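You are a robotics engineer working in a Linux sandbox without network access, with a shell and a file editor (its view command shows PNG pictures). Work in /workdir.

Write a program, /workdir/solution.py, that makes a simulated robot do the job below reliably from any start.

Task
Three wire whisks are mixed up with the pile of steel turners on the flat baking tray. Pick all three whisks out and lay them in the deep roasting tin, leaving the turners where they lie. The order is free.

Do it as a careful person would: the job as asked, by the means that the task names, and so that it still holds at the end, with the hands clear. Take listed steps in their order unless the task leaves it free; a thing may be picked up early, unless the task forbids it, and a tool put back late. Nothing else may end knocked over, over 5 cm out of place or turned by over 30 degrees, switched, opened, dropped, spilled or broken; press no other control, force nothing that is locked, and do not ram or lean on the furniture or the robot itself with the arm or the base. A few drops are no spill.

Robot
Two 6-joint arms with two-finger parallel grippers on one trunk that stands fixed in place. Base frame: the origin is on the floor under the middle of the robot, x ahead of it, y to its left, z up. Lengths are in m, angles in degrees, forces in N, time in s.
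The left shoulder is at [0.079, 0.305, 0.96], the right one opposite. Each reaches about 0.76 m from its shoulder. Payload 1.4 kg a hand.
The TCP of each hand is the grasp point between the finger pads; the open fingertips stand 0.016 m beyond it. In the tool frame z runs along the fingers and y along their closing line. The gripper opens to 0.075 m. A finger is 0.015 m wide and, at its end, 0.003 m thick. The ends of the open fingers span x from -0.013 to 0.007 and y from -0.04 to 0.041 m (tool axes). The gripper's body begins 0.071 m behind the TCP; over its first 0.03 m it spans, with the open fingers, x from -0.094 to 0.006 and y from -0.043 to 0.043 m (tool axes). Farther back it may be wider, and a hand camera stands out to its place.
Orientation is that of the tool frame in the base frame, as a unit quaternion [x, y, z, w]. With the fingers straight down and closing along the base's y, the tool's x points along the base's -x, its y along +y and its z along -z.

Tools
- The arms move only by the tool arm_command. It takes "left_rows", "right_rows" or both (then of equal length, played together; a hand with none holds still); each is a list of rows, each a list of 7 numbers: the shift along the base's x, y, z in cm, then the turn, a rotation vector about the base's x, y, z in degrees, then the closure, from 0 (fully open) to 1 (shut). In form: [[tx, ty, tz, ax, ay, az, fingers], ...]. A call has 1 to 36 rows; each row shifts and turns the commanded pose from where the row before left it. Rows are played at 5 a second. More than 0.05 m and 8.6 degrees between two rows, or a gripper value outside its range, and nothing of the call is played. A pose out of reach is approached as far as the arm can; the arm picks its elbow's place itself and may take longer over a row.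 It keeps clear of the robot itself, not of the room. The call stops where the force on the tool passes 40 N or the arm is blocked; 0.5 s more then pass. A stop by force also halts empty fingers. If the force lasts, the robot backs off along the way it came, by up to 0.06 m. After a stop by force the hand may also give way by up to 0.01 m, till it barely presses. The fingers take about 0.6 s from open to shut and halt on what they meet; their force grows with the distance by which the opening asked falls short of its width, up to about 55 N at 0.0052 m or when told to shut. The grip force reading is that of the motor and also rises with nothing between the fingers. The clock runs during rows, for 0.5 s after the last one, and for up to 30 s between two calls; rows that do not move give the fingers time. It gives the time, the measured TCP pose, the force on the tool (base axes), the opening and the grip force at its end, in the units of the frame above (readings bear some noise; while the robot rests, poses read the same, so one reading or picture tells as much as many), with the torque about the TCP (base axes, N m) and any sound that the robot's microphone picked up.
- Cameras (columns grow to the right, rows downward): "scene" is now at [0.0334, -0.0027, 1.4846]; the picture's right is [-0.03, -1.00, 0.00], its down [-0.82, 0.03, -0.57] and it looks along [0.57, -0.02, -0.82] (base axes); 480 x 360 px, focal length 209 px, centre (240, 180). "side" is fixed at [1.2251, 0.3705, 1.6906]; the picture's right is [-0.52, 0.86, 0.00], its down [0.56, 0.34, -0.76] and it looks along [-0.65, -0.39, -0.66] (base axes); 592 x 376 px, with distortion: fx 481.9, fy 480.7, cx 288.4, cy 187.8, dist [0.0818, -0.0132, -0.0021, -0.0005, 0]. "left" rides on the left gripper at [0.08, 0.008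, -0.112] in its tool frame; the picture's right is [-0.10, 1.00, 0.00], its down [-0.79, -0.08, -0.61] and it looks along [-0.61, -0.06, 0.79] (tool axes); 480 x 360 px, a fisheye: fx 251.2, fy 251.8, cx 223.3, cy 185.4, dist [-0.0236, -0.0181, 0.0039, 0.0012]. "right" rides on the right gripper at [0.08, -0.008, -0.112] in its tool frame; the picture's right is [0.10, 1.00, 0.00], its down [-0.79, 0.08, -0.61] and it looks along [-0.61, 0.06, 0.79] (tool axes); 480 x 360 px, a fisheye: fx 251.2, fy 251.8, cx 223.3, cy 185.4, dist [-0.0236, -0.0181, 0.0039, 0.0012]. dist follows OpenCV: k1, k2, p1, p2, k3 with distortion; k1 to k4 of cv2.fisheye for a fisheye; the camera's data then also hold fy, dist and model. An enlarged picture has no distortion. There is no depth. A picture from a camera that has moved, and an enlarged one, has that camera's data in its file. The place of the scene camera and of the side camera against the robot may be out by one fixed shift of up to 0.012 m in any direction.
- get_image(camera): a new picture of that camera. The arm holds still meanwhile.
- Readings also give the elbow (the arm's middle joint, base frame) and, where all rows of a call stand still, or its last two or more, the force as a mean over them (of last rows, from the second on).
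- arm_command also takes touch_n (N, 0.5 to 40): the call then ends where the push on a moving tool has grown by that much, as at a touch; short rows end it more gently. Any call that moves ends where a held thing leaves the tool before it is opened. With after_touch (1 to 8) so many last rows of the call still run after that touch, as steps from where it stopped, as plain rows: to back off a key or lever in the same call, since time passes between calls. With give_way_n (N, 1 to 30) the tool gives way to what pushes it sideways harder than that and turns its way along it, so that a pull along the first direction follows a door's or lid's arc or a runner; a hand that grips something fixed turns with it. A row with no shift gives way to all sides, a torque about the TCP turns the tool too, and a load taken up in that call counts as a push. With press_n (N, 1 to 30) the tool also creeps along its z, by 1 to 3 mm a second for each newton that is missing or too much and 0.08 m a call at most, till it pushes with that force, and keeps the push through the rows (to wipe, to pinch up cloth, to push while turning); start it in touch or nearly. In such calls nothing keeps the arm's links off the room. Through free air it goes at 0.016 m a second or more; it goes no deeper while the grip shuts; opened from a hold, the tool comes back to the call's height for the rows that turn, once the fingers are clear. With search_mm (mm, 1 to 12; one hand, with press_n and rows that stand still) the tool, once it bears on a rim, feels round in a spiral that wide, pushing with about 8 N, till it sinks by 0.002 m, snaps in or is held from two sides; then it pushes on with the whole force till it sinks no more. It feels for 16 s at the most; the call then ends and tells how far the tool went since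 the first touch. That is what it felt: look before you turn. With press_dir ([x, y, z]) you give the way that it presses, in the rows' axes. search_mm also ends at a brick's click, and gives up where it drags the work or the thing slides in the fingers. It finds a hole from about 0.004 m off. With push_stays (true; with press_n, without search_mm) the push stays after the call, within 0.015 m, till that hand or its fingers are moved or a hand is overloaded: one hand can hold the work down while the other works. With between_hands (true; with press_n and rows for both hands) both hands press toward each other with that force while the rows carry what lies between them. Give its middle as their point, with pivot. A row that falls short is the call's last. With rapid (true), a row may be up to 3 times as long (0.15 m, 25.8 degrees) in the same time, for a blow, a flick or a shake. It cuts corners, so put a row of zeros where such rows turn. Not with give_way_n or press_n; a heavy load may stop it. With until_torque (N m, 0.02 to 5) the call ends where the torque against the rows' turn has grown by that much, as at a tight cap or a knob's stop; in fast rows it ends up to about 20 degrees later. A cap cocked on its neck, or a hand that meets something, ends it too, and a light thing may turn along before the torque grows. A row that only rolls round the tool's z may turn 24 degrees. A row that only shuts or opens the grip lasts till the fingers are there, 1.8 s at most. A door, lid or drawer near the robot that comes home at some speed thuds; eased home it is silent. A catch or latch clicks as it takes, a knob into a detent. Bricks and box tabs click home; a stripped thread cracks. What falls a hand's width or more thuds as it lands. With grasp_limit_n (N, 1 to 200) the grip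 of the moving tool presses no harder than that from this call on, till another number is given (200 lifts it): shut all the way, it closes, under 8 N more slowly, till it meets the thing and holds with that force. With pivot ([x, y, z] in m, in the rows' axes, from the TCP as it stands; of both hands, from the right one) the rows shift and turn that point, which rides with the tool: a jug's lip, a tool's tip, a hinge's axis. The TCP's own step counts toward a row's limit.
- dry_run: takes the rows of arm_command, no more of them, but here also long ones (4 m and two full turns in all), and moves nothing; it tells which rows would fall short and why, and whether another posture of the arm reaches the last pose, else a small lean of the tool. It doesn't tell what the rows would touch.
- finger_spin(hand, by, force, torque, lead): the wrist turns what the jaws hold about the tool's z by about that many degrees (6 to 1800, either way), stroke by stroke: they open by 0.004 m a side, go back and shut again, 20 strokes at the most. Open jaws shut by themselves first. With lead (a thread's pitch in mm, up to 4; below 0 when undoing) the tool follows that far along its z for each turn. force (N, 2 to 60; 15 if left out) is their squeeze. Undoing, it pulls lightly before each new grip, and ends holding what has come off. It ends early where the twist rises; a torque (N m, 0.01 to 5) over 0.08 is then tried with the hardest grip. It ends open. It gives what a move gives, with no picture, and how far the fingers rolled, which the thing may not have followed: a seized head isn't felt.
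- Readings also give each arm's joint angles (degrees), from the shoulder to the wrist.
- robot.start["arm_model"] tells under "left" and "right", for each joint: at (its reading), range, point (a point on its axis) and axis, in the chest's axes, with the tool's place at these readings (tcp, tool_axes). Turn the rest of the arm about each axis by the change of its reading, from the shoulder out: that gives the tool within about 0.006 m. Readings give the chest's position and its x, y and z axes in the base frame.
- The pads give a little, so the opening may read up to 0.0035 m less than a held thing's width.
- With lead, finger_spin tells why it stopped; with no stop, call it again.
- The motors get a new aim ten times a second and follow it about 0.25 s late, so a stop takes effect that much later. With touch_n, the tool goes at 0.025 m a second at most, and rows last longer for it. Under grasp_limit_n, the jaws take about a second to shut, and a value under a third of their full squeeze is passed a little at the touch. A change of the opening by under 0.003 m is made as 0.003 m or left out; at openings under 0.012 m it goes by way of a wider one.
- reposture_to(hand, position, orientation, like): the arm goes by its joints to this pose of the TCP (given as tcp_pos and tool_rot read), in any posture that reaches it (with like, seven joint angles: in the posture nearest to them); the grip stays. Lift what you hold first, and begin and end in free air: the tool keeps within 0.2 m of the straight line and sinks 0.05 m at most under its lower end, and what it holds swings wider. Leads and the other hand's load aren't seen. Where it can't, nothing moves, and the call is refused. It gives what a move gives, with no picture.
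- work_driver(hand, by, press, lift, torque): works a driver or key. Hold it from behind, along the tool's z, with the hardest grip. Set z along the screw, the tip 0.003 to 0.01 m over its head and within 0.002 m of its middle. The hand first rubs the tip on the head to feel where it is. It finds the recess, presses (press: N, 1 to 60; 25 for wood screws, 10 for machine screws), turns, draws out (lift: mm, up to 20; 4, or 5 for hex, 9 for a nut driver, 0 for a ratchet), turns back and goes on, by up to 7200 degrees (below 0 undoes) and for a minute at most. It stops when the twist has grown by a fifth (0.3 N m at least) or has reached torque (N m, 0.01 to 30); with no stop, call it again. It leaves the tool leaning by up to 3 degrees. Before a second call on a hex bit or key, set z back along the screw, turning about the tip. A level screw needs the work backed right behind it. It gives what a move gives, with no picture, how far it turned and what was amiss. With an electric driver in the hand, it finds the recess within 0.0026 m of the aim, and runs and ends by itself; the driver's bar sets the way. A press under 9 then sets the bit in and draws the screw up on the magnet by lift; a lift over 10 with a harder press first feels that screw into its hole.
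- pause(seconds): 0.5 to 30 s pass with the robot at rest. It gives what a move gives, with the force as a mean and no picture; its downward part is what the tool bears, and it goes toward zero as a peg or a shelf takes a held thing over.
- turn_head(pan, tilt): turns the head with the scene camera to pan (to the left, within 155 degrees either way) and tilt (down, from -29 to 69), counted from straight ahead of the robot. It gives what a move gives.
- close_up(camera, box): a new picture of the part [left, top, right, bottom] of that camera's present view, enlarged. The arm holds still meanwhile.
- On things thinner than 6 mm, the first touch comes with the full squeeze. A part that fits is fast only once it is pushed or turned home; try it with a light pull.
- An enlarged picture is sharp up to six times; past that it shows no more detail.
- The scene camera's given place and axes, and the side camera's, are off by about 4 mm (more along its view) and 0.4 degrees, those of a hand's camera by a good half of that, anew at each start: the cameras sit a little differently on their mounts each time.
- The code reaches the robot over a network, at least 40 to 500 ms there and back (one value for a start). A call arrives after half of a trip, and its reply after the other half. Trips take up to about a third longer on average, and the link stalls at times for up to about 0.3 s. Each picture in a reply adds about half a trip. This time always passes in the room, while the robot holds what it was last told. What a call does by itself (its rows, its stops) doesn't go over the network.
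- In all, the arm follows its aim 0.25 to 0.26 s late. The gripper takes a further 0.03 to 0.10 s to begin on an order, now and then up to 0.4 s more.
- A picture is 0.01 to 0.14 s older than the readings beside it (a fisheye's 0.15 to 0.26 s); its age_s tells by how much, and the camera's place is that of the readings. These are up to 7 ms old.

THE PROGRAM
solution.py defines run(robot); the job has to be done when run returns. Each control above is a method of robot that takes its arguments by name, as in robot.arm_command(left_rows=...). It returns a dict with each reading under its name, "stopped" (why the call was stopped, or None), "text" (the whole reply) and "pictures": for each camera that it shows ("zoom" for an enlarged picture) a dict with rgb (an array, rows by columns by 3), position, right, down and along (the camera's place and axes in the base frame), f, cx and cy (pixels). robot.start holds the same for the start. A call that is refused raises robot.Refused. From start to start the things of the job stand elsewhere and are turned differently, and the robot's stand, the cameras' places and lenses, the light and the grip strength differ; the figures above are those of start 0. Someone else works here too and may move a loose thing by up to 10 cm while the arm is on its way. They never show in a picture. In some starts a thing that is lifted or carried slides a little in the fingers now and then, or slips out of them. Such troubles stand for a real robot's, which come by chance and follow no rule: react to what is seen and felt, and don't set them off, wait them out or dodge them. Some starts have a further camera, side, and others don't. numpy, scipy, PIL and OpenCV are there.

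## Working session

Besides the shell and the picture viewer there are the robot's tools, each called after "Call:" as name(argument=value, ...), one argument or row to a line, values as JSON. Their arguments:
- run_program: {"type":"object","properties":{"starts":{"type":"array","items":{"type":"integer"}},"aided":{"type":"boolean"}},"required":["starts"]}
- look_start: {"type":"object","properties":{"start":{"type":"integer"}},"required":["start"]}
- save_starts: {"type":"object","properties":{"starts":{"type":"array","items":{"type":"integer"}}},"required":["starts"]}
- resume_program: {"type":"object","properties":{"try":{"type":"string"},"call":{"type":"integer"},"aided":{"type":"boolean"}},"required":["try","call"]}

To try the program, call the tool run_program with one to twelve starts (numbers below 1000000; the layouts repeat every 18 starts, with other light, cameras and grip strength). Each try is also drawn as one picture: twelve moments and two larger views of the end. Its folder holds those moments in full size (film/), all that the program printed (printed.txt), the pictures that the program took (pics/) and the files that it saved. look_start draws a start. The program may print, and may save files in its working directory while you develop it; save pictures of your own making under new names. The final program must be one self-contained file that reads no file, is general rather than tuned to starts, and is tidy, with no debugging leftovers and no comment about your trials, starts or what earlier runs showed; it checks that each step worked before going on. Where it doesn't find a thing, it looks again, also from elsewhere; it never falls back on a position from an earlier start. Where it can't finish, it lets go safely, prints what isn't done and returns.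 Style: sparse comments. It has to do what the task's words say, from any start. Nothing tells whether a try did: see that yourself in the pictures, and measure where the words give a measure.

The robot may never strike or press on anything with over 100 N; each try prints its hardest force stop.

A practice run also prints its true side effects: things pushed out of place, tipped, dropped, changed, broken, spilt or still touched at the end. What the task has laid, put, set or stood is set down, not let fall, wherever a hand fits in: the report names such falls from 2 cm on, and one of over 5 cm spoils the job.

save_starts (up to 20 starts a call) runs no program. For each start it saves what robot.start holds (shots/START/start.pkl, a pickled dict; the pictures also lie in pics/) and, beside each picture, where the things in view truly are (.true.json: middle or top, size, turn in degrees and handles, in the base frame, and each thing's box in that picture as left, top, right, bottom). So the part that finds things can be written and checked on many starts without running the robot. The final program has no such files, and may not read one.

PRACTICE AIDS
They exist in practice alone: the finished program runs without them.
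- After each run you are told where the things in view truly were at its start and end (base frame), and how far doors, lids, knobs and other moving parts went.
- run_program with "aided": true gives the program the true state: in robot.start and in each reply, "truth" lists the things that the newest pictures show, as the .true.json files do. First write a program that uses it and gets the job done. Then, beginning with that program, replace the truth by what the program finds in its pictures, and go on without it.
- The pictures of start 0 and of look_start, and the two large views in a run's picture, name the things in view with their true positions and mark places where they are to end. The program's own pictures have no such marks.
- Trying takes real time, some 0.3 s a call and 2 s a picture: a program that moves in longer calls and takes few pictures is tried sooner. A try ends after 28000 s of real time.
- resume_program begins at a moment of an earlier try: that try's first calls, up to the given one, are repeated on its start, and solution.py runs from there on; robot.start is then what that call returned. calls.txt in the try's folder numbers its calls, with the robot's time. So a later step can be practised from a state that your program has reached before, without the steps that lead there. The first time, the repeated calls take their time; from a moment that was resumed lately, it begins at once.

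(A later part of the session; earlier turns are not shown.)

```bash
cd /workdir && cat src/a_geom.py src/b1_view.py src/b2_find.py
```

```text
"""Move three whisks from the baking tray into the roasting tin, passing them from hand to hand where needed."""
from collections import namedtuple

import cv2
import numpy as np
from scipy import ndimage
from scipy.spatial import cKDTree
from scipy.spatial.distance import cdist
from scipy.spatial.transform import Rotation

X, Y, Z = np.eye(3)
SIDE = {"left": 1, "right": -1}
OTHER = {"left": "right", "right": "left"}

# Arm: joints are azimuth, shoulder, elbow, wrist pitch, wrist yaw, roll.
SHOULDER_OUT, UPPER_ARM, FOREARM, ELBOW_BEND, WRIST = 0.02, 0.264, 0.2522, np.radians(13.76), 0.074
TCP_FROM_WRIST = np.array([0.044, 0.0, 0.1663])
JOINT_LOW = np.radians([-120, -80, 26, -88, -88, -118])
JOINT_HIGH = np.radians([120, 110, 170, 88, 88, 118])
FULL_OPENING = 0.075

TABLE = 0.86
FLOOR = TABLE + 0.004
TURNERS = FLOOR + 0.008
TIN_SIZE, TRAY_SIZE = (0.44, 0.32, 0.05), (0.40, 0.30, 0.02)

# Whisk: radius against the distance from the butt of its handle.
WHISKS = 3
NECK, BELLY, LENGTH = 0.119, 0.241, 0.294
PROFILE = np.array([[0, 0.0085], [0.004, 0.011], [0.04, 0.0113], [0.08, 0.01], [NECK, 0.0077],
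                    [0.133, 0.0077], [BELLY, 0.031], [0.277, 0.022], [0.289, 0.011], [LENGTH, 0.002]])
BALANCE, REST_TILT = 0.11, np.radians(5)
FINE = np.linspace(0.004, LENGTH - 0.004, 58)

Pose = namedtuple("Pose", "p R")
Whisk = namedtuple("Whisk", "butt axis")
Pan = namedtuple("Pan", "x y yaw size")


class Setback(Exception):
    """A step did not work out; the scene has to be looked at anew."""


# ---------------------------------------------------------------- geometry

def norm(v):
    return np.linalg.norm(v, axis=-1)


def unit(v):
    return v / norm(v)[..., None]


def dot(a, b):
    return (a * b).sum(-1)


def apply(R, v):
    return (R @ np.asarray(v)[..., None])[..., 0]


def over(value, limit):
    return np.maximum(value - limit, 0)


def grid(*axes):
    return [a.ravel() for a in np.meshgrid(*axes, indexing="ij")]


def turn(i, angle):
    angle = np.asarray(angle, float)
    j, k = (i + 1) % 3, (i + 2) % 3
    R = np.zeros(angle.shape + (3, 3))
    R[..., i, i] = 1
    R[..., j, j] = R[..., k, k] = np.cos(angle)
    R[..., k, j], R[..., j, k] = np.sin(angle), -np.sin(angle)
    return R


def rotvec(R):
    return Rotation.from_matrix(R).as_rotvec()


def from_rotvec(v):
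    return Rotation.from_rotvec(v).as_matrix()


def heading(yaw, tilt=0.0):
    yaw, tilt = np.broadcast_arrays(yaw, tilt)
    return np.stack([np.cos(yaw) * np.cos(tilt), np.sin(yaw) * np.cos(tilt), np.sin(tilt)], -1)


def frame(axis, up):
    side = unit(np.cross(up, axis))
    return np.stack([axis, side, np.cross(axis, side)], -1)


def pick_out(group, index):
    return type(group)(*(part[index] for part in group))


def forward(hand, q):
    azimuth, shoulder, elbow, pitch, yaw, roll = np.moveaxis(q, -1, 0)
    links = ((UPPER_ARM, shoulder), (FOREARM, shoulder + elbow - ELBOW_BEND), (WRIST, shoulder + elbow + pitch))
    out = SHOULDER_OUT + sum(length * np.sin(angle) for length, angle in links)
    up = sum(length * np.cos(angle) for length, angle in links)
    wrist = np.stack([0.06 + out * np.cos(azimuth), 0.3 * SIDE[hand] + out * np.sin(azimuth), 0.96 + up], -1)
    R = turn(2, azimuth) @ turn(1, shoulder + elbow + pitch) @ turn(0, yaw) @ turn(2, roll)
    return Pose(wrist + R @ TCP_FROM_WRIST, R)


def inverse(hand, pose):
    wrist = pose.p - pose.R @ TCP_FROM_WRIST - [0.06, 0.3 * SIDE[hand], 0.96]
    azimuth = np.arctan2(wrist[..., 1], wrist[..., 0])
    R = turn(2, -azimuth) @ pose.R
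    pitch = np.arctan2(R[..., 0, 2], R[..., 2, 2]) % (2 * np.pi)
    out = norm(wrist[..., :2]) - WRIST * np.sin(pitch) - SHOULDER_OUT
    up = wrist[..., 2] - WRIST * np.cos(pitch)
    bend = np.arccos(np.clip((out**2 + up**2 - UPPER_ARM**2 - FOREARM**2) / (2 * UPPER_ARM * FOREARM), -1, 1))
    shoulder = np.arctan2(out, up) - np.arctan2(FOREARM * np.sin(bend), UPPER_ARM + FOREARM * np.cos(bend))
    elbow = bend + ELBOW_BEND
    return np.stack([azimuth, shoulder, elbow, pitch - shoulder - elbow,
                     -np.arcsin(np.clip(R[..., 1, 2], -1, 1)), np.arctan2(R[..., 1, 0], R[..., 1, 1])], -1)


def radius(s):
    return np.interp(s, *PROFILE.T)


def along(whisk, s):
    return whisk.butt + whisk.axis * np.asarray(s)[..., None]


def spine(whisk, s):
    return whisk.butt[..., None, :] + whisk.axis[..., None, :] * s[:, None]


def in_base(pose, held):
    return Whisk(pose.p + apply(pose.R, held.butt), apply(pose.R, held.axis))


def in_tool(pose, whisk):
    return Whisk((whisk.butt - pose.p) @ pose.R, whisk.axis @ pose.R)


def hold(s, lean, facing, depth):
    """A whisk in the tool frame, gripped at s; with facing -1 the hand camera looks from the butt to the head."""
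    s, lean, facing, depth = np.broadcast_arrays(s, lean, facing, depth)
    axis = np.stack([facing * np.cos(lean), 0 * lean, np.sin(lean)], -1)
    return Whisk(depth[..., None] * Z - 0.003 * X - axis * s[..., None], axis)


def grip_place(held):
    return dot(-0.003 * X - held.butt, held.axis)


def tool_pose(whisk, held, roll):
    R = frame(whisk.axis, Z) @ turn(0, roll) @ np.swapaxes(frame(held.axis, -Z), -1, -2)
    return Pose(whisk.butt - apply(R, held.butt), R)


def backed(pose, distance):
    return Pose(pose.p - distance * pose.R[..., 2], pose.R)


def alike(a, b, distance, degrees):
    return norm(a.p - b.p) < distance and norm(rotvec(a.R @ b.R.T)) < np.radians(degrees)


def hand_points(pose, opening):
    """Points on the outside of a hand; the first four are its fingertips."""
    sections = ((0.016, -0.013, 0.003, 2), (0.0, -0.022, 0.007, 3), (-0.02, -0.035, 0.011, 3),
                (-0.045, -0.056, 0.016, 4), (-0.071, -0.094, 0.022, 5))
    points = [(x, side * (opening / 2 + thick), z) for z, back, thick, n in sections
              for x in np.linspace(back, 0.007, n) for side in (-1, 1)]
    points += [(x, side * y, z) for side in (-1, 1) for x, y, z in
               ((-0.094, 0.055, -0.095), (-0.044, 0.055, -0.095), (0.006, 0.055, -0.095), (0.085, 0.022, -0.104),
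                (0.104, 0.022, -0.125), (0.04, 0.008, -0.128), (-0.044, 0.04, -0.15), (-0.044, 0.05, -0.21))]
    return pose.p[..., None, :] + np.array(points) @ np.swapaxes(pose.R, -1, -2)


def in_pan(pan, points):
    return (points - [pan.x, pan.y, 0]) @ turn(2, pan.yaw)


def from_pan(pan, points):
    return points @ turn(2, pan.yaw).T + [pan.x, pan.y, 0]


def outside(pan, points):
    """Level distance to a pan's wall, negative inside it."""
    beyond = np.abs(in_pan(pan, points)[..., :2]) - np.array(pan.size[:2]) / 2
    return norm(np.maximum(beyond, 0)) + np.minimum(beyond.max(-1), 0)


def gap_to_wall(pan, points):
    return np.hypot(outside(pan, points), over(points[..., 2], TABLE + pan.size[2]))


def gap_to_whisk(whisk, points):
    s = np.clip((points - whisk.butt) @ whisk.axis, 0, LENGTH)
    return norm(points - along(whisk, s)) - radius(s)


def apart(a, b):
    places = np.array([0, NECK])
    return norm(spine(a, places) - spine(b, places)).max(-1)


def crossing(a, b):
    """For each place on a's axis, the nearest place on b's, seen from above, and how far off that is."""
    distances = cdist(spine(a, FINE)[:, :2], spine(b, FINE)[:, :2])
    return FINE[distances.argmin(1)], distances.min(1)


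def rests_on(a, b):
    s, distance = crossing(a, b)
    return np.where(distance < 0.5 * (radius(FINE) + radius(s)), along(b, s)[:, 2] + 0.7 * radius(s), 0)


# ---------------------------------------------------------------- pictures

def sample(image, uv):
    """Bilinear values of an image at pixel places of any shape; zero beyond its border."""
    flat = np.ascontiguousarray(uv, np.float32).reshape(-1, uv.shape[-2], 2)
    parts = [cv2.remap(image, flat[i:i + 30000], None, cv2.INTER_LINEAR) for i in range(0, len(flat), 30000)]
    return np.concatenate(parts).reshape(uv.shape[:-1] + image.shape[2:])


def blur(image, sigma):
    return cv2.GaussianBlur(image, (0, 0), sigma)


def gradient(image):
    return cv2.Scharr(image, -1, 1, 0) / 32, cv2.Scharr(image, -1, 0, 1) / 32


def grey(rgb):
    return np.sqrt(rgb.astype(np.float32).mean(-1) + 8) * 20


class Camera:
    def __init__(self, picture):
        self.position = np.array(picture["position"], float)
        self.axes = np.array([picture["right"], picture["down"], picture["along"]], float)
        self.focal = np.array([picture["f"], picture.get("fy", picture["f"])])
        self.centre = np.array([picture["cx"], picture["cy"]])
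        self.fisheye = picture["dist"] if picture.get("model") == "fisheye" else None

    def project(self, points):
        local = (points - self.position) @ self.axes.T
        if self.fisheye is None:
            scale = 1 / np.maximum(local[..., 2], 0.01)
        else:
            off_axis = np.hypot(local[..., 0], local[..., 1]) + 1e-9
            angle = np.arctan2(off_axis, local[..., 2])
            scale = angle * np.polyval([*self.fisheye[::-1], 1], np.minimum(angle, 1.6)**2) / off_axis
        return local[..., :2] * scale[..., None] * self.focal + self.centre


def enlarged(robot, name, whole, region, focal):
    """One sharp picture of a region, stitched from close-ups: its camera, grey values and where it is filled."""
    height, width = whole["rgb"].shape[:2]
    size = np.array([width, height])
    camera = Camera(whole)
    zoom = min(focal / whole["f"], 6)
    uv = camera.project(region)
    uv = uv[((uv > 0) & (uv < size)).all(1)]
    if not len(uv):
        return None
    low, high = uv.min(0), uv.max(0)
    tile = size / zoom
    counts = np.maximum(np.ceil((high - low - 0.06 * tile) / (0.94 * tile)), 1).astype(int)
    starts = [np.linspace(a, b - t, n) if n > 1 else [(a + b - t) / 2] for a, b, t, n in zip(low, high, tile, counts)]
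    corners = np.clip(np.stack(grid(*starts), -1), 0, size - tile)
    camera.focal, camera.centre = np.full(2, whole["f"] * zoom), (camera.centre - corners.min(0)) * zoom
    canvas = tuple(int(n) for n in (np.ptp(corners, axis=0) + tile) * zoom)
    total, weights = np.zeros((2,) + canvas[::-1], np.float32)
    for corner in corners:
        if not ((uv > corner) & (uv < corner + tile)).all(1).any():
            continue
        part = robot.close_up(camera=name, box=[float(v) for v in (*corner, *(corner + tile))])["pictures"]["zoom"]
        scale = camera.focal[0] / part["f"]
        shift = camera.centre - scale * np.array([part["cx"], part["cy"]])
        matrix = np.array([[scale, 0, shift[0]], [0, scale, shift[1]]])
        values = grey(part["rgb"])
        weight = np.outer(*(np.clip(np.minimum(np.arange(n), np.arange(n)[::-1]) - 1, 0, 20) for n in values.shape))
        weight = cv2.warpAffine(weight.astype(np.float32), matrix, canvas)
        total += weight * cv2.warpAffine(values, matrix, canvas, flags=cv2.INTER_CUBIC, borderMode=cv2.BORDER_REPLICATE)
        weights += weight
    return camera, total / np.maximum(weights, 1e-6), weights > 0


def own_hand(camera, pose, opening, shape):
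    """Where a hand hides the view of its own camera."""
    parts = [[(x, y, z) for x in (-0.094, 0.01) for y in (-0.05, 0.05) for z in (-0.064, -0.13)]]
    for side in (-1, 1):
        parts.append([(x, side * (opening / 2 + y), z) for z, back, thick in ((0.017, -0.013, 0.003), (-0.071, -0.094, 0.028))
                      for x in (back, 0.007) for y in (0, thick)])
    mask = np.zeros(shape, np.uint8)
    for corners in map(np.array, parts):
        points = np.linspace(corners[:, None], corners[None], 8).reshape(-1, 3)
        cv2.fillConvexPoly(mask, cv2.convexHull(np.rint(camera.project(pose.p + points @ pose.R.T)).astype(np.int32)), 1)
    return mask > 0


class View:
    """A picture reduced to the direction and the clearness of its lines."""

    def __init__(self, camera, values, usable):
        self.camera, self.values = camera, values
        self.usable = cv2.erode(usable.astype(np.float32), np.ones((7, 7)), borderValue=0)
        gx, gy = gradient(blur(values, 0.7) - blur(values, 2))
        tensor = np.dstack([gy * gy - gx * gx, -2 * gx * gy, gx * gx + gy * gy])
        smooth = blur(tensor, 1.8)
        grain = self.grain = np.percentile(smooth[self.usable > 0, 2], 25) + 0.02
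        self.lines = smooth[..., :2] / (smooth[..., 2:] + 6 * grain) * self.usable[..., None]
        self.slopes = np.dstack(gradient(blur(values, 0.6))) * self.usable[..., None] / (12 * np.sqrt(grain))

    def agreement(self, uv, tangent):
        """From 0 to 1: how clearly the lines at these pixels run along the given unit tangents."""
        lines = sample(self.lines, uv)
        clearness = np.hypot(lines[..., 0], lines[..., 1]) + 1e-6
        x, y = tangent[..., 0], tangent[..., 1]
        return clearness * np.exp(10 * ((lines[..., 0] * (x * x - y * y) + lines[..., 1] * 2 * x * y) / clearness - 1))

    def edge(self, uv, tangent):
        slopes = sample(self.slopes, uv)
        across = np.abs(slopes[..., 0] * tangent[..., 1] - slopes[..., 1] * tangent[..., 0])
        return across / (1 + across + 2 * np.abs(dot(slopes, tangent)))

    def wire(self, uv, tangent):
        """An edge a pixel to either side, as a thin line has."""
        return np.maximum(*(self.edge(uv + tangent[..., ::-1] * np.float32([side, -side]), tangent) for side in (-1, 1)))

    def trace(self, curves):
        """Pixel places and unit tangents at the middles of the pieces of curves in space."""
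        uv = self.camera.project(curves).astype(np.float32)
        step = np.diff(uv, axis=-2)
        return uv[..., :-1, :] + step / 2, step / (norm(step)[..., None] + 1e-6)


class Plan:
    """The lines of a view as if they lay in one level plane, sorted by direction."""
    CELL, DIRECTIONS = 0.004, 60

    def __init__(self, view, low, high, z):
        self.low, self.z = np.array(low), z
        x, y = np.meshgrid(*(np.arange(a, b, self.CELL / 2) for a, b in zip(low, high)))
        points = np.stack([x, y, np.full_like(x, z)], -1)
        uv = view.camera.project(points)
        (ux, vx), (uy, vy) = (np.moveaxis(view.camera.project(points + 0.001 * a) - uv, -1, 0) for a in (X, Y))
        lines = sample(view.lines, uv)
        slant = np.arctan2(lines[..., 1], lines[..., 0]) / 2
        du, dv = np.cos(slant), np.sin(slant)
        direction = np.arctan2(ux * dv - vx * du, vy * du - uy * dv).astype(np.float32)
        self.angles = np.arange(2 * self.DIRECTIONS) * np.pi / self.DIRECTIONS
        self.layers = [cv2.pyrDown(norm(lines) * np.exp(20 * (np.cos(2 * (direction - np.float32(a))) - 1)))
                       for a in self.angles[:self.DIRECTIONS]]

    def stroke(self, i, length):
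        """How well a line of that length and of the i-th direction, centred on each cell, is borne out."""
        half = int(length / self.CELL / 2)
        kernel = np.zeros((2 * half + 1,) * 2, np.float32)
        cells = np.rint(np.linspace(-half, half, 4 * half)[:, None] * heading(self.angles[i])[:2]).astype(int) + half
        np.add.at(kernel, (cells[:, 1], cells[:, 0]), 1 / len(cells))
        return cv2.filter2D(self.layers[i % self.DIRECTIONS], -1, kernel, borderType=cv2.BORDER_CONSTANT).clip(0)

    def shifted(self, layer, offset):
        return cv2.warpAffine(layer, np.c_[np.eye(2), -offset[:2] / self.CELL], layer.shape[::-1])

    def peaks(self, scores, count, spacing):
        """Places and directions of the best local maxima."""
        scores = np.array(scores)
        best, which = scores.max(0), scores.argmax(0)
        size = int(spacing / self.CELL) * 2 + 1
        rows, columns = np.nonzero((best >= cv2.dilate(best, np.ones((size, size)))) & (best > 0))
        order = np.argsort(-best[rows, columns])[:count]
        return [(np.r_[self.low + self.CELL * np.array([c, r]), self.z], self.angles[which[r, c]])
                for r, c in zip(rows[order], columns[order])]


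def climb(score, spread, rounds=10, count=200):
    """Cross-entropy search round zero: the best offset and its score."""
    rng = np.random.default_rng(0)
    mean, cover = np.zeros(len(spread)), np.diag(np.square(spread))
    best = (-np.inf, mean)
    for _ in range(rounds):
        tries = np.vstack([mean, best[1], rng.multivariate_normal(mean, cover, count)])
        values = score(tries)
        elite = tries[np.argsort(-values)[:count // 10]]
        best = (values.max(), elite[0])
        cover = 0.25 * cover + 0.75 * (elite - mean).T @ (elite - mean) / len(elite)
        mean = elite.mean(0)
    return best[1], best[0]


def pan_score(view, size, x, y, yaw, lift):
    """Lines along the rim and the foot of each wall, and none just above the rim."""
    corners = np.array([[1, 1, 0], [1, -1, 0], [-1, -1, 0], [-1, 1, 0], [1, 1, 0]]) * size / 2
    sides = np.moveaxis(np.linspace(corners[:-1], corners[1:], 26)[2:-2], 0, 1)
    curves = apply(turn(2, yaw)[:, None, None], sides) + np.stack([x, y, TABLE + lift], -1)[:, None, None]
    uv, tangent = view.trace(curves + (size[2] - 0.001) * Z)
    rim = (view.agreement(uv, tangent) * (1 + view.wire(uv, tangent)) / 2).mean(-1)
    foot, above = (view.agreement(*view.trace(curves + height * Z)).mean(-1) for height in (0.003, size[2] + 0.016))
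    return (0.7 * np.sqrt(rim) + 0.3 * np.sqrt(foot) - 0.1 * above).mean(-1) - 0.01 * (lift / 0.012)**2


def fit_pan(view, guess):
    start = np.array([*guess[:3], 0])
    offset, score = climb(lambda d: pan_score(view, guess.size, *(start + d).T), [0.008, 0.008, 0.02, 0.006], 8, 120)
    return Pan(*(start + offset)[:3], guess.size), score


def find_pans(view, size, low, high):
    """Pans of a size with their scores, the likeliest first."""
    plan = Plan(view, low, high, TABLE + size[2])
    count, scores = plan.DIRECTIONS, []
    for i in range(count):
        sides = []
        for j, length, width in ((i, size[0], size[1]), (i + count // 2, size[1], size[0])):
            stroke = np.sqrt(cv2.dilate(plan.stroke(j, length - 0.04), np.ones((3, 3))))
            sides += [plan.shifted(stroke, heading(plan.angles[j] + np.pi / 2) * side * width / 2) for side in (-1, 1)]
        scores.append(np.mean(sides, 0))
    return sorted((fit_pan(view, Pan(*p[:2], yaw, size)) for p, yaw in plan.peaks(scores, 6, 0.015)), key=lambda fit: -fit[1])
```

```bash
cd /workdir && cat src/b3_whisk.py src/c_plan.py
```

```text
def whisk_cues(view, whisk):
    """How well each part of a whisk shows at these poses; parts out of sight count as middling."""
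    across = unit(np.cross(whisk.axis, whisk.butt - view.camera.position))[:, None, None]
    toward = np.cross(whisk.axis[:, None, None], across)

    def surface(s, radii, angles):
        return spine(whisk, s)[:, None] + radii[:, None] * (np.sin(angles)[:, None, None] * across
                                                            + np.cos(angles)[:, None, None] * toward)

    def seen(measure, uv, tangent, middling):
        return middling + (measure(uv, tangent) - middling * sample(view.usable, uv)).mean((1, 2))

    def flanks(s, radii):
        uv, tangent = view.trace(surface(s, radii, np.radians([-90, 90])))
        normal = tangent[..., ::-1] * np.float32([1, -1])
        return uv, tangent, normal * np.sign(dot(normal, uv - uv[:, ::-1]))[..., None]

    def arc(s):
        s = np.array([s])
        return view.trace(np.swapaxes(surface(s, radius(s), np.radians(np.linspace(-60, 60, 8))), 1, 2))

    cues = {}
    s = np.linspace(0.004, NECK - 0.002, 21)
    cues["stripes"] = seen(view.agreement, *view.trace(surface(s, radius(s), np.radians([-55, -25, 0, 25, 55]))), 0.6)
    uv, tangent, out = flanks(s, radius(s))
    cues["outline"] = seen(view.edge, uv, tangent, 0.4)
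    cues["halo"] = np.mean([seen(view.edge, uv + d * out, tangent, 0.15) for d in (3, 5, 7)], 0)
    s = np.linspace(NECK + 0.01, BELLY - 0.002, 17)
    fan = np.interp(s, [NECK, BELLY], [0.0045, 0.03])
    lines = spine(whisk, s)[:, None] + np.outer(np.linspace(-0.95, 0.95, 8), fan)[..., None] * across
    cues["fan"] = seen(view.agreement, *view.trace(lines), 0.5)
    uv, tangent, _ = flanks(s, 0.85 * fan)
    straight = view.trace(spine(whisk, s))[1][:, None]
    cues["flare"] = seen(lambda uv, tangent: view.agreement(uv, tangent) - view.agreement(uv, straight), uv, tangent, 0.15)
    uv, tangent, out = flanks(s, fan)
    cues["fan_outline"] = seen(view.wire, uv - out, tangent, 0.45)
    cues["fan_halo"] = np.mean([seen(view.edge, uv + d * out, tangent, 0.15) for d in (4, 6, 8)], 0)
    s = np.linspace(BELLY + 0.003, LENGTH - 0.002, 10)
    cues["head"] = seen(view.agreement, *flanks(s, radius(s) - 0.001)[:2], 0.4)
    s = np.linspace(-0.014, -0.004, 3)
    cues["beyond"] = seen(view.agreement, *view.trace(surface(s, np.full(3, 0.01), np.radians([-70, -30, 0, 30, 70]))), 0.1)
    cues["butt"] = seen(view.wire, *arc(0.0), 0.3)
    cues["neck"] = seen(view.wire, *arc(NECK), 0.2)
    return cues


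WEIGHTS = dict(stripes=0.5, outline=1.0, halo=-0.8, fan=0.8, flare=0.6, fan_outline=0.4, fan_halo=-0.4, head=0.25, beyond=-0.15, butt=0.1, neck=0.1)


def whisk_score(view, whisk):
    return sum(WEIGHTS[name] * value for name, value in whisk_cues(view, whisk).items())


def fit_whisk(view, guess, up, spread, trust):
    """Refine a whisk; the five offsets are along it, across it, up, and its swing and tilt."""
    axes = frame(guess.axis, up)

    def moved(d):
        axis = unit(np.insert(d[..., 3:], 0, 1, -1) @ axes.T)
        return Whisk(along(guess, 0.1) + d[..., :3] @ axes.T - 0.1 * axis, axis)

    offset, score = climb(lambda d: whisk_score(view, moved(d)) - 0.01 * ((d / trust)**2).sum(1), spread, 12, 200)
    return moved(offset), score


def whisk_candidates(view, low, high, z, count):
    """Places where lines fan out from the end of a band of parallel ones."""
    plan = Plan(view, low, high, z)
    n = len(plan.angles)
    strokes = [plan.stroke(i, 0.1) for i in range(plan.DIRECTIONS)] * 2
    rays = [plan.shifted(stroke, 0.085 * heading(a)) for stroke, a in zip(strokes, plan.angles)]
    scores = []
    for i, a in enumerate(plan.angles):
        handle = blur(plan.shifted(strokes[i], -0.04 * heading(a)), 1.2)
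        sides = [sum(rays[(i + side * j) % n] for j in (2, 3, 4)) / 3 for side in (-1, 1)]
        scores.append(handle * np.sqrt(sides[0] * sides[1]))
    return [Whisk(p - 0.1 * heading(yaw, REST_TILT), heading(yaw, REST_TILT)) for p, yaw in plan.peaks(scores, count, 0.016)]


def distinct(fits):
    """Fits from the best down, without those that repeat a better one."""
    kept = []
    for whisk, score in sorted(fits, key=lambda fit: -fit[1]):
        if all((crossing(whisk, other)[1] < 0.014).mean() < 0.4 for other, _ in kept):
            kept.append((whisk, score))
    return kept

# ---------------------------------------------------------------- planning

PICK_OPENING, RELEASE_OPENING, PASS_OPENING, HELD_OPENING = 0.05, 0.042, 0.06, 0.02
APPROACH = 0.10
IMPOSSIBLE = 1000.0
HANDOVER_COST = 4.0
SPINE = np.array([0.005, 0.04, 0.08, 0.12, 0.16, 0.2, 0.24, 0.27])

Pick = namedtuple("Pick", "cost hand whisk held pose roll")
Place = namedtuple("Place", "cost whisk pose above")
Handover = namedtuple("Handover", "cost giver_pose taken roll")


class Scene:
    """The pans, and the whisks in the order in which they came to lie."""

    def __init__(self, tin, tray, whisks):
        self.tin, self.tray, self.whisks = tin, tray, whisks
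        self.pans = [pan for pan in (tin, tray) if pan]

    def without(self, whisk):
        return Scene(self.tin, self.tray, [w for w in self.whisks if w is not whisk])

    def with_tin_at(self, tin):
        """The scene after the tin has been moved with all that lies in it."""
        swing = (tin.yaw - self.tin.yaw + np.pi / 2) % np.pi - np.pi / 2
        tin = tin._replace(yaw=self.tin.yaw + swing)
        return Scene(tin, self.tray, [Whisk(from_pan(tin, in_pan(self.tin, w.butt)), turn(2, swing) @ w.axis)
                                      if self.in_tin(w) else w for w in self.whisks])

    def split(self, whisk):
        """The scene that was there before a whisk, and the whisks that came after it."""
        k = [w is whisk for w in self.whisks].index(True)
        return Scene(self.tin, self.tray, self.whisks[:k]), self.whisks[k + 1:]

    def in_tin(self, whisk):
        return outside(self.tin, spine(whisk, FINE)).max() < 0.004

    def let_down(self, whisk):
        """The height at its balance point and the slope with which a whisk rests on what is under it."""
        points = spine(whisk, FINE)
        ground = np.where(outside(self.tray, points) < 0, TURNERS, FLOOR) if self.tray else np.full(len(FINE), FLOOR)
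        walls = [np.where(abs(outside(pan, points)) < 0.003, TABLE + pan.size[2], 0) for pan in self.pans]
        needed = np.max([ground] + walls + [rests_on(whisk, w) for w in self.whisks], 0) + radius(FINE)
        slopes = np.linspace(-0.4, 0.4, 81)
        heights = (needed - slopes[:, None] * (FINE - BALANCE)).max(1)
        return heights.min(), slopes[heights.argmin()]

    def gap(self, points):
        return np.min([gap_to_wall(pan, points) for pan in self.pans] + [gap_to_whisk(w, points) for w in self.whisks], 0)

    def whisk_gap(self, whisk):
        return (self.gap(spine(whisk, SPINE)) - radius(SPINE)).min(-1)


def strain(hand, *poses):
    """Cost of coming near the ends of the joints."""
    slack = np.min([joint_slack(inverse(hand, pose)) for pose in poses], 0)
    return np.where(slack > 2, (over(14, slack) / 6)**2, IMPOSSIBLE)


def joint_slack(q):
    """Degrees left to the nearest end of a joint; near full stretch, 1.5 mm of reach count as a degree."""
    reach = (UPPER_ARM + FOREARM) * (np.cos((JOINT_LOW[2] - ELBOW_BEND) / 2) - np.cos((q[..., 2] - ELBOW_BEND) / 2))
    return np.minimum(np.degrees(np.minimum(q - JOINT_LOW, JOINT_HIGH - q).min(-1)), reach / 0.0015)


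def crowding(gap, wanted):
    return (2 * over(wanted, gap) / wanted)**3


def plan_pick(scene, whisk, hand, failures=()):
    """The best grip on a whisk's handle; it differs from grips that have failed at the same place."""
    s, lean, facing, roll = grid([0.093, 0.08, 0.06, 0.035], np.radians(np.arange(-30, 41, 10)), [-1, 1],
                                 np.radians(np.arange(-50, 51, 5)))
    tips = hand_points(tool_pose(whisk, hold(s, lean, facing, 0.0), roll), PICK_OPENING)[:, :4, 2].min(1)
    held = hold(s, lean, facing, np.clip(FLOOR + 0.004 - tips, -0.002, 0.006))
    pose = tool_pose(whisk, held, roll)
    points = np.concatenate([hand_points(backed(pose, d), PICK_OPENING) for d in (0, 0.015, 0.04)], 1)
    cost = (strain(hand, pose, backed(pose, APPROACH)) + (roll / 0.45)**2 + (lean / 0.35)**2 + (0.093 - s) / 0.015
            + 2.5 * (facing > 0) + crowding(scene.without(whisk).gap(points).min(1), 0.012)
            + (over(FLOOR, points[..., 2].min(1)) / 0.004)**2)
    for failed in failures:
        cost += 3 * np.exp(-(norm(pose.p - failed.p) / 0.025)**2)
    k = cost.argmin()
    return Pick(cost[k], hand, whisk, pick_out(held, k), pick_out(pose, k), roll[k])


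def plan_lift(hand, pose):
    """As straight up as the arm's reach allows."""
    for slant in (0, 0.5):
        lifted = Pose(pose.p + APPROACH * (Z - slant * pose.R[:, 2] * [1, 1, 0]), pose.R)
        if joint_slack(inverse(hand, lifted)) > 5:
            return lifted
    return backed(pose, APPROACH)


def resting(middle, yaw, ground):
    axis = heading(yaw, REST_TILT)
    butt = middle - axis * LENGTH / 2
    butt[..., 2] = ground + radius(0.006)
    return Whisk(butt, axis)


def plan_setting_down(scene, hand, held, spots, spot_cost, ground):
    """The best of some resting places for a held whisk, with the tool's pose there and above it."""
    spot_cost = spot_cost + crowding(scene.whisk_gap(spots), 0.035)
    spot, roll, slant = grid(np.argsort(spot_cost)[:150], np.radians(np.arange(-50, 51, 5)), [0.0, 1.0])
    whisk = pick_out(spots, spot)
    pose = tool_pose(whisk, held, roll)
    short = over(ground + 0.003, hand_points(pose, RELEASE_OPENING)[:, :4, 2].min(1))
    pose = Pose(pose.p + short[:, None] * Z, pose.R)
    rise = Z - slant[:, None] * pose.R[..., 2] * [1, 1, 0]
    above = Pose(pose.p + rise * 0.11, pose.R)
    cost = spot_cost[spot] + strain(hand, pose, above, backed(pose, 0.06)) + (roll / 0.4)**2 + 0.5 * slant + (short / 0.012)**2
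    best = np.argsort(cost)[:400]
    points = np.concatenate([hand_points(backed(pick_out(pose, best), d), RELEASE_OPENING) for d in (0, 0.02)], 1)
    sinking = Whisk(whisk.butt[best] + 0.025 * rise[best], whisk.axis[best])
    cost = cost[best] + crowding(scene.gap(points).min(1), 0.028) + crowding(scene.whisk_gap(sinking), 0.025)
    k = best[cost.argmin()]
    return Place(cost.min(), pick_out(whisk, k), pick_out(pose, k), pick_out(above, k))


def plan_place(scene, hand, held):
    """Whisks go lengthwise into three lanes of the tin, so that each leaves room for the next."""
    shift, lane, way, skew = grid([-0.035, -0.018, 0, 0.018, 0.035], np.arange(-0.105, 0.11, 0.015),
                                  [0, np.pi], np.radians([-12, -6, 0, 6, 12]))
    middle = from_pan(scene.tin, np.stack([shift, lane, 0 * lane], -1))
    spots = resting(middle, scene.tin.yaw + way + skew, FLOOR)
    to_come = WHISKS - 1 - sum(map(scene.in_tin, scene.whisks))
    off_lane = np.minimum(np.abs(lane), np.abs(np.abs(lane) - 0.09))
    cost = (1 if to_come > 0 else 0.1) * ((off_lane / 0.01)**2 + (skew / 0.05)**2)
    return plan_setting_down(scene, hand, held, spots, cost, FLOOR)


def plan_put_back(scene, hand, held):
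    """A free place across the tray, for a whisk that cannot go on to the tin."""
    lane, way = grid(np.arange(-0.13, 0.131, 0.01), [-np.pi / 2, np.pi / 2])
    spots = resting(from_pan(scene.tray, lane[:, None] * X), scene.tray.yaw + way, TURNERS)
    return plan_setting_down(Scene(scene.tin, None, scene.whisks), hand, held, spots, 0 * lane, TURNERS + 0.004)


def finger_cloud(pose, opening):
    z, share, side = grid(np.arange(0.016, -0.072, -0.008), np.linspace(0, 1, 6), [-1, 1])
    back = np.interp(-z, [-0.016, 0.02, 0.045, 0.071], [-0.013, -0.035, -0.056, -0.094])
    local = np.stack([0.007 + share * (back - 0.007), side * (opening / 2 + 0.002 + 0.1 * (0.016 - z)), z], -1)
    return np.concatenate([pose.p + local @ pose.R.T, hand_points(pose, opening)[34:]])


def gap_between_hands(held, taken, roll_apart):
    whisk = Whisk(np.zeros(3), X)
    giver, taker = tool_pose(whisk, held, 0.0), tool_pose(whisk, taken, roll_apart)
    return min(cdist(finger_cloud(giver, a), finger_cloud(taker, b)).min()
               for a, b in ((HELD_OPENING, PASS_OPENING), (HELD_OPENING, HELD_OPENING), (RELEASE_OPENING, HELD_OPENING)))


def plan_handover(scene, giver, held):
    """Where the two hands meet, and how the taker grips so that it can lay the whisk in the tin."""
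    taker = OTHER[giver]
    x, y, z, yaw = grid([0.4, 0.45, 0.5], np.arange(-0.1, 0.11, 0.05), [0.99], np.radians(np.arange(-180, 180, 15)))
    axis = heading(yaw)
    whisk = Whisk((np.stack([x, y, z], -1) - 0.07 * axis)[:, None], axis[:, None])
    rolls = np.radians(np.arange(-80, 81, 10))

    def side_cost(hand, grip):
        pose = tool_pose(whisk, grip, rolls)
        pose = Pose(pose.p, np.broadcast_to(pose.R, pose.p.shape + (3,)))
        low = hand_points(pose, PASS_OPENING)[..., 2].min(-1)
        wrist = (pose.p - pose.R @ TCP_FROM_WRIST)[..., 1] - y[:, None]
        return pose, (strain(hand, pose, backed(pose, 0.08)) + (over(0.965, low) / 0.01)**2
                      + (over(0.1, SIDE[hand] * wrist) / 0.02)**2)

    giver_pose, giver_cost = side_cost(giver, held)
    giver_cost = giver_cost + ((y / 0.1)**2 + ((x - 0.45) / 0.1)**2 + (over(0.42, x + 0.2 * axis[:, 0]) / 0.05)**2)[:, None]
    steps = np.subtract.outer(np.arange(len(rolls)), np.arange(len(rolls)))
    best = Handover(np.inf, None, None, None)
    free_s = [0.028, 0.04] if grip_place(held) > 0.07 else [0.1, 0.088]
    for s, lean, facing in zip(*grid(free_s, np.radians([0, 20]), [-1, 1])):
        taken = hold(s, lean, facing, 0.002)
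        pair_cost = np.full(steps.shape, IMPOSSIBLE)
        for step in (-14, -12, -10, 10, 12, 14):
            pair_cost[steps == step] = crowding(gap_between_hands(held, taken, np.radians(-10 * step)), 0.028)
        cost = giver_cost[:, :, None] + side_cost(taker, taken)[1][:, None, :] + pair_cost
        k, i, j = np.unravel_index(cost.argmin(), cost.shape)
        total = cost.min() + plan_place(scene, taker, taken).cost + 1.5 * (facing > 0) + 0.5 * (s == free_s[0])
        if total < best.cost:
            best = Handover(total, pick_out(giver_pose, (k, i)), taken, rolls[j])
    return best


def clear_of_giver(taken, planned, seen):
    """The taker's grip, shifted along the handle by as much as the giver's grip is nearer to it than planned."""
    way = np.sign(grip_place(taken) - grip_place(planned))
    shift = way * over(way * (grip_place(seen) - grip_place(planned)), 0.003)
    if not 0.014 < grip_place(taken) + shift < NECK - 0.006:
        raise Setback("the first hand leaves no room on the handle")
    return Whisk(taken.butt - shift * taken.axis, taken.axis)


def plan_route(scene, hand, start, goal, held=None, obstacles=None):
    """A path through joint space, bowed so that the hand and its load stay clear of things, low and over the table."""
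    t = np.linspace(0, 1, 13)[:, None]
    first, last = inverse(hand, start), inverse(hand, goal)
    bows = np.zeros((135, 6))
    bows[:, 1:5] = np.radians(np.stack(grid([0, -8, -18], [0, -8, 8, -18, 18], [0, -12, 12], [0, -12, 12]), -1))
    q = first + (last - first) * t + np.sin(np.pi * t) * bows[:, None]
    pose = forward(hand, q)
    points = hand_points(pose, FULL_OPENING if held is None else HELD_OPENING)
    gap = np.minimum(scene.gap(points), points[..., 2] - FLOOR - 0.01).min(-1)
    cost = 0.5 * norm(bows) + IMPOSSIBLE * (joint_slack(q[:, 1:-1]).min(1) < min(3, *joint_slack(q[0, [0, -1]])))
    if held is not None:
        whisk = in_base(pose, held)
        low = (spine(whisk, SPINE)[..., 2] - radius(SPINE)).min(-1) - FLOOR - 0.01
        gap = np.minimum(gap, np.minimum(scene.whisk_gap(whisk), low))
        middle = along(whisk, NECK)
        cost += (over(middle[..., 2], 1.0) / 0.05 + over(0.39, middle[..., 0]) / 0.03 + (whisk.axis[..., 2] / 0.4)**2).mean(1)
        points = np.concatenate([points, spine(whisk, SPINE)], -2)
    if obstacles is not None:
        gap = np.minimum(gap, cKDTree(obstacles).query(points)[0].min(-1) - 0.015)
    cost += crowding(gap, 0.04).mean(1) * 4
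    fine = np.linspace(0, 1, 200)[:, None]
    return forward(hand, first + (last - first) * fine + np.sin(np.pi * fine) * bows[cost.argmin()])
```

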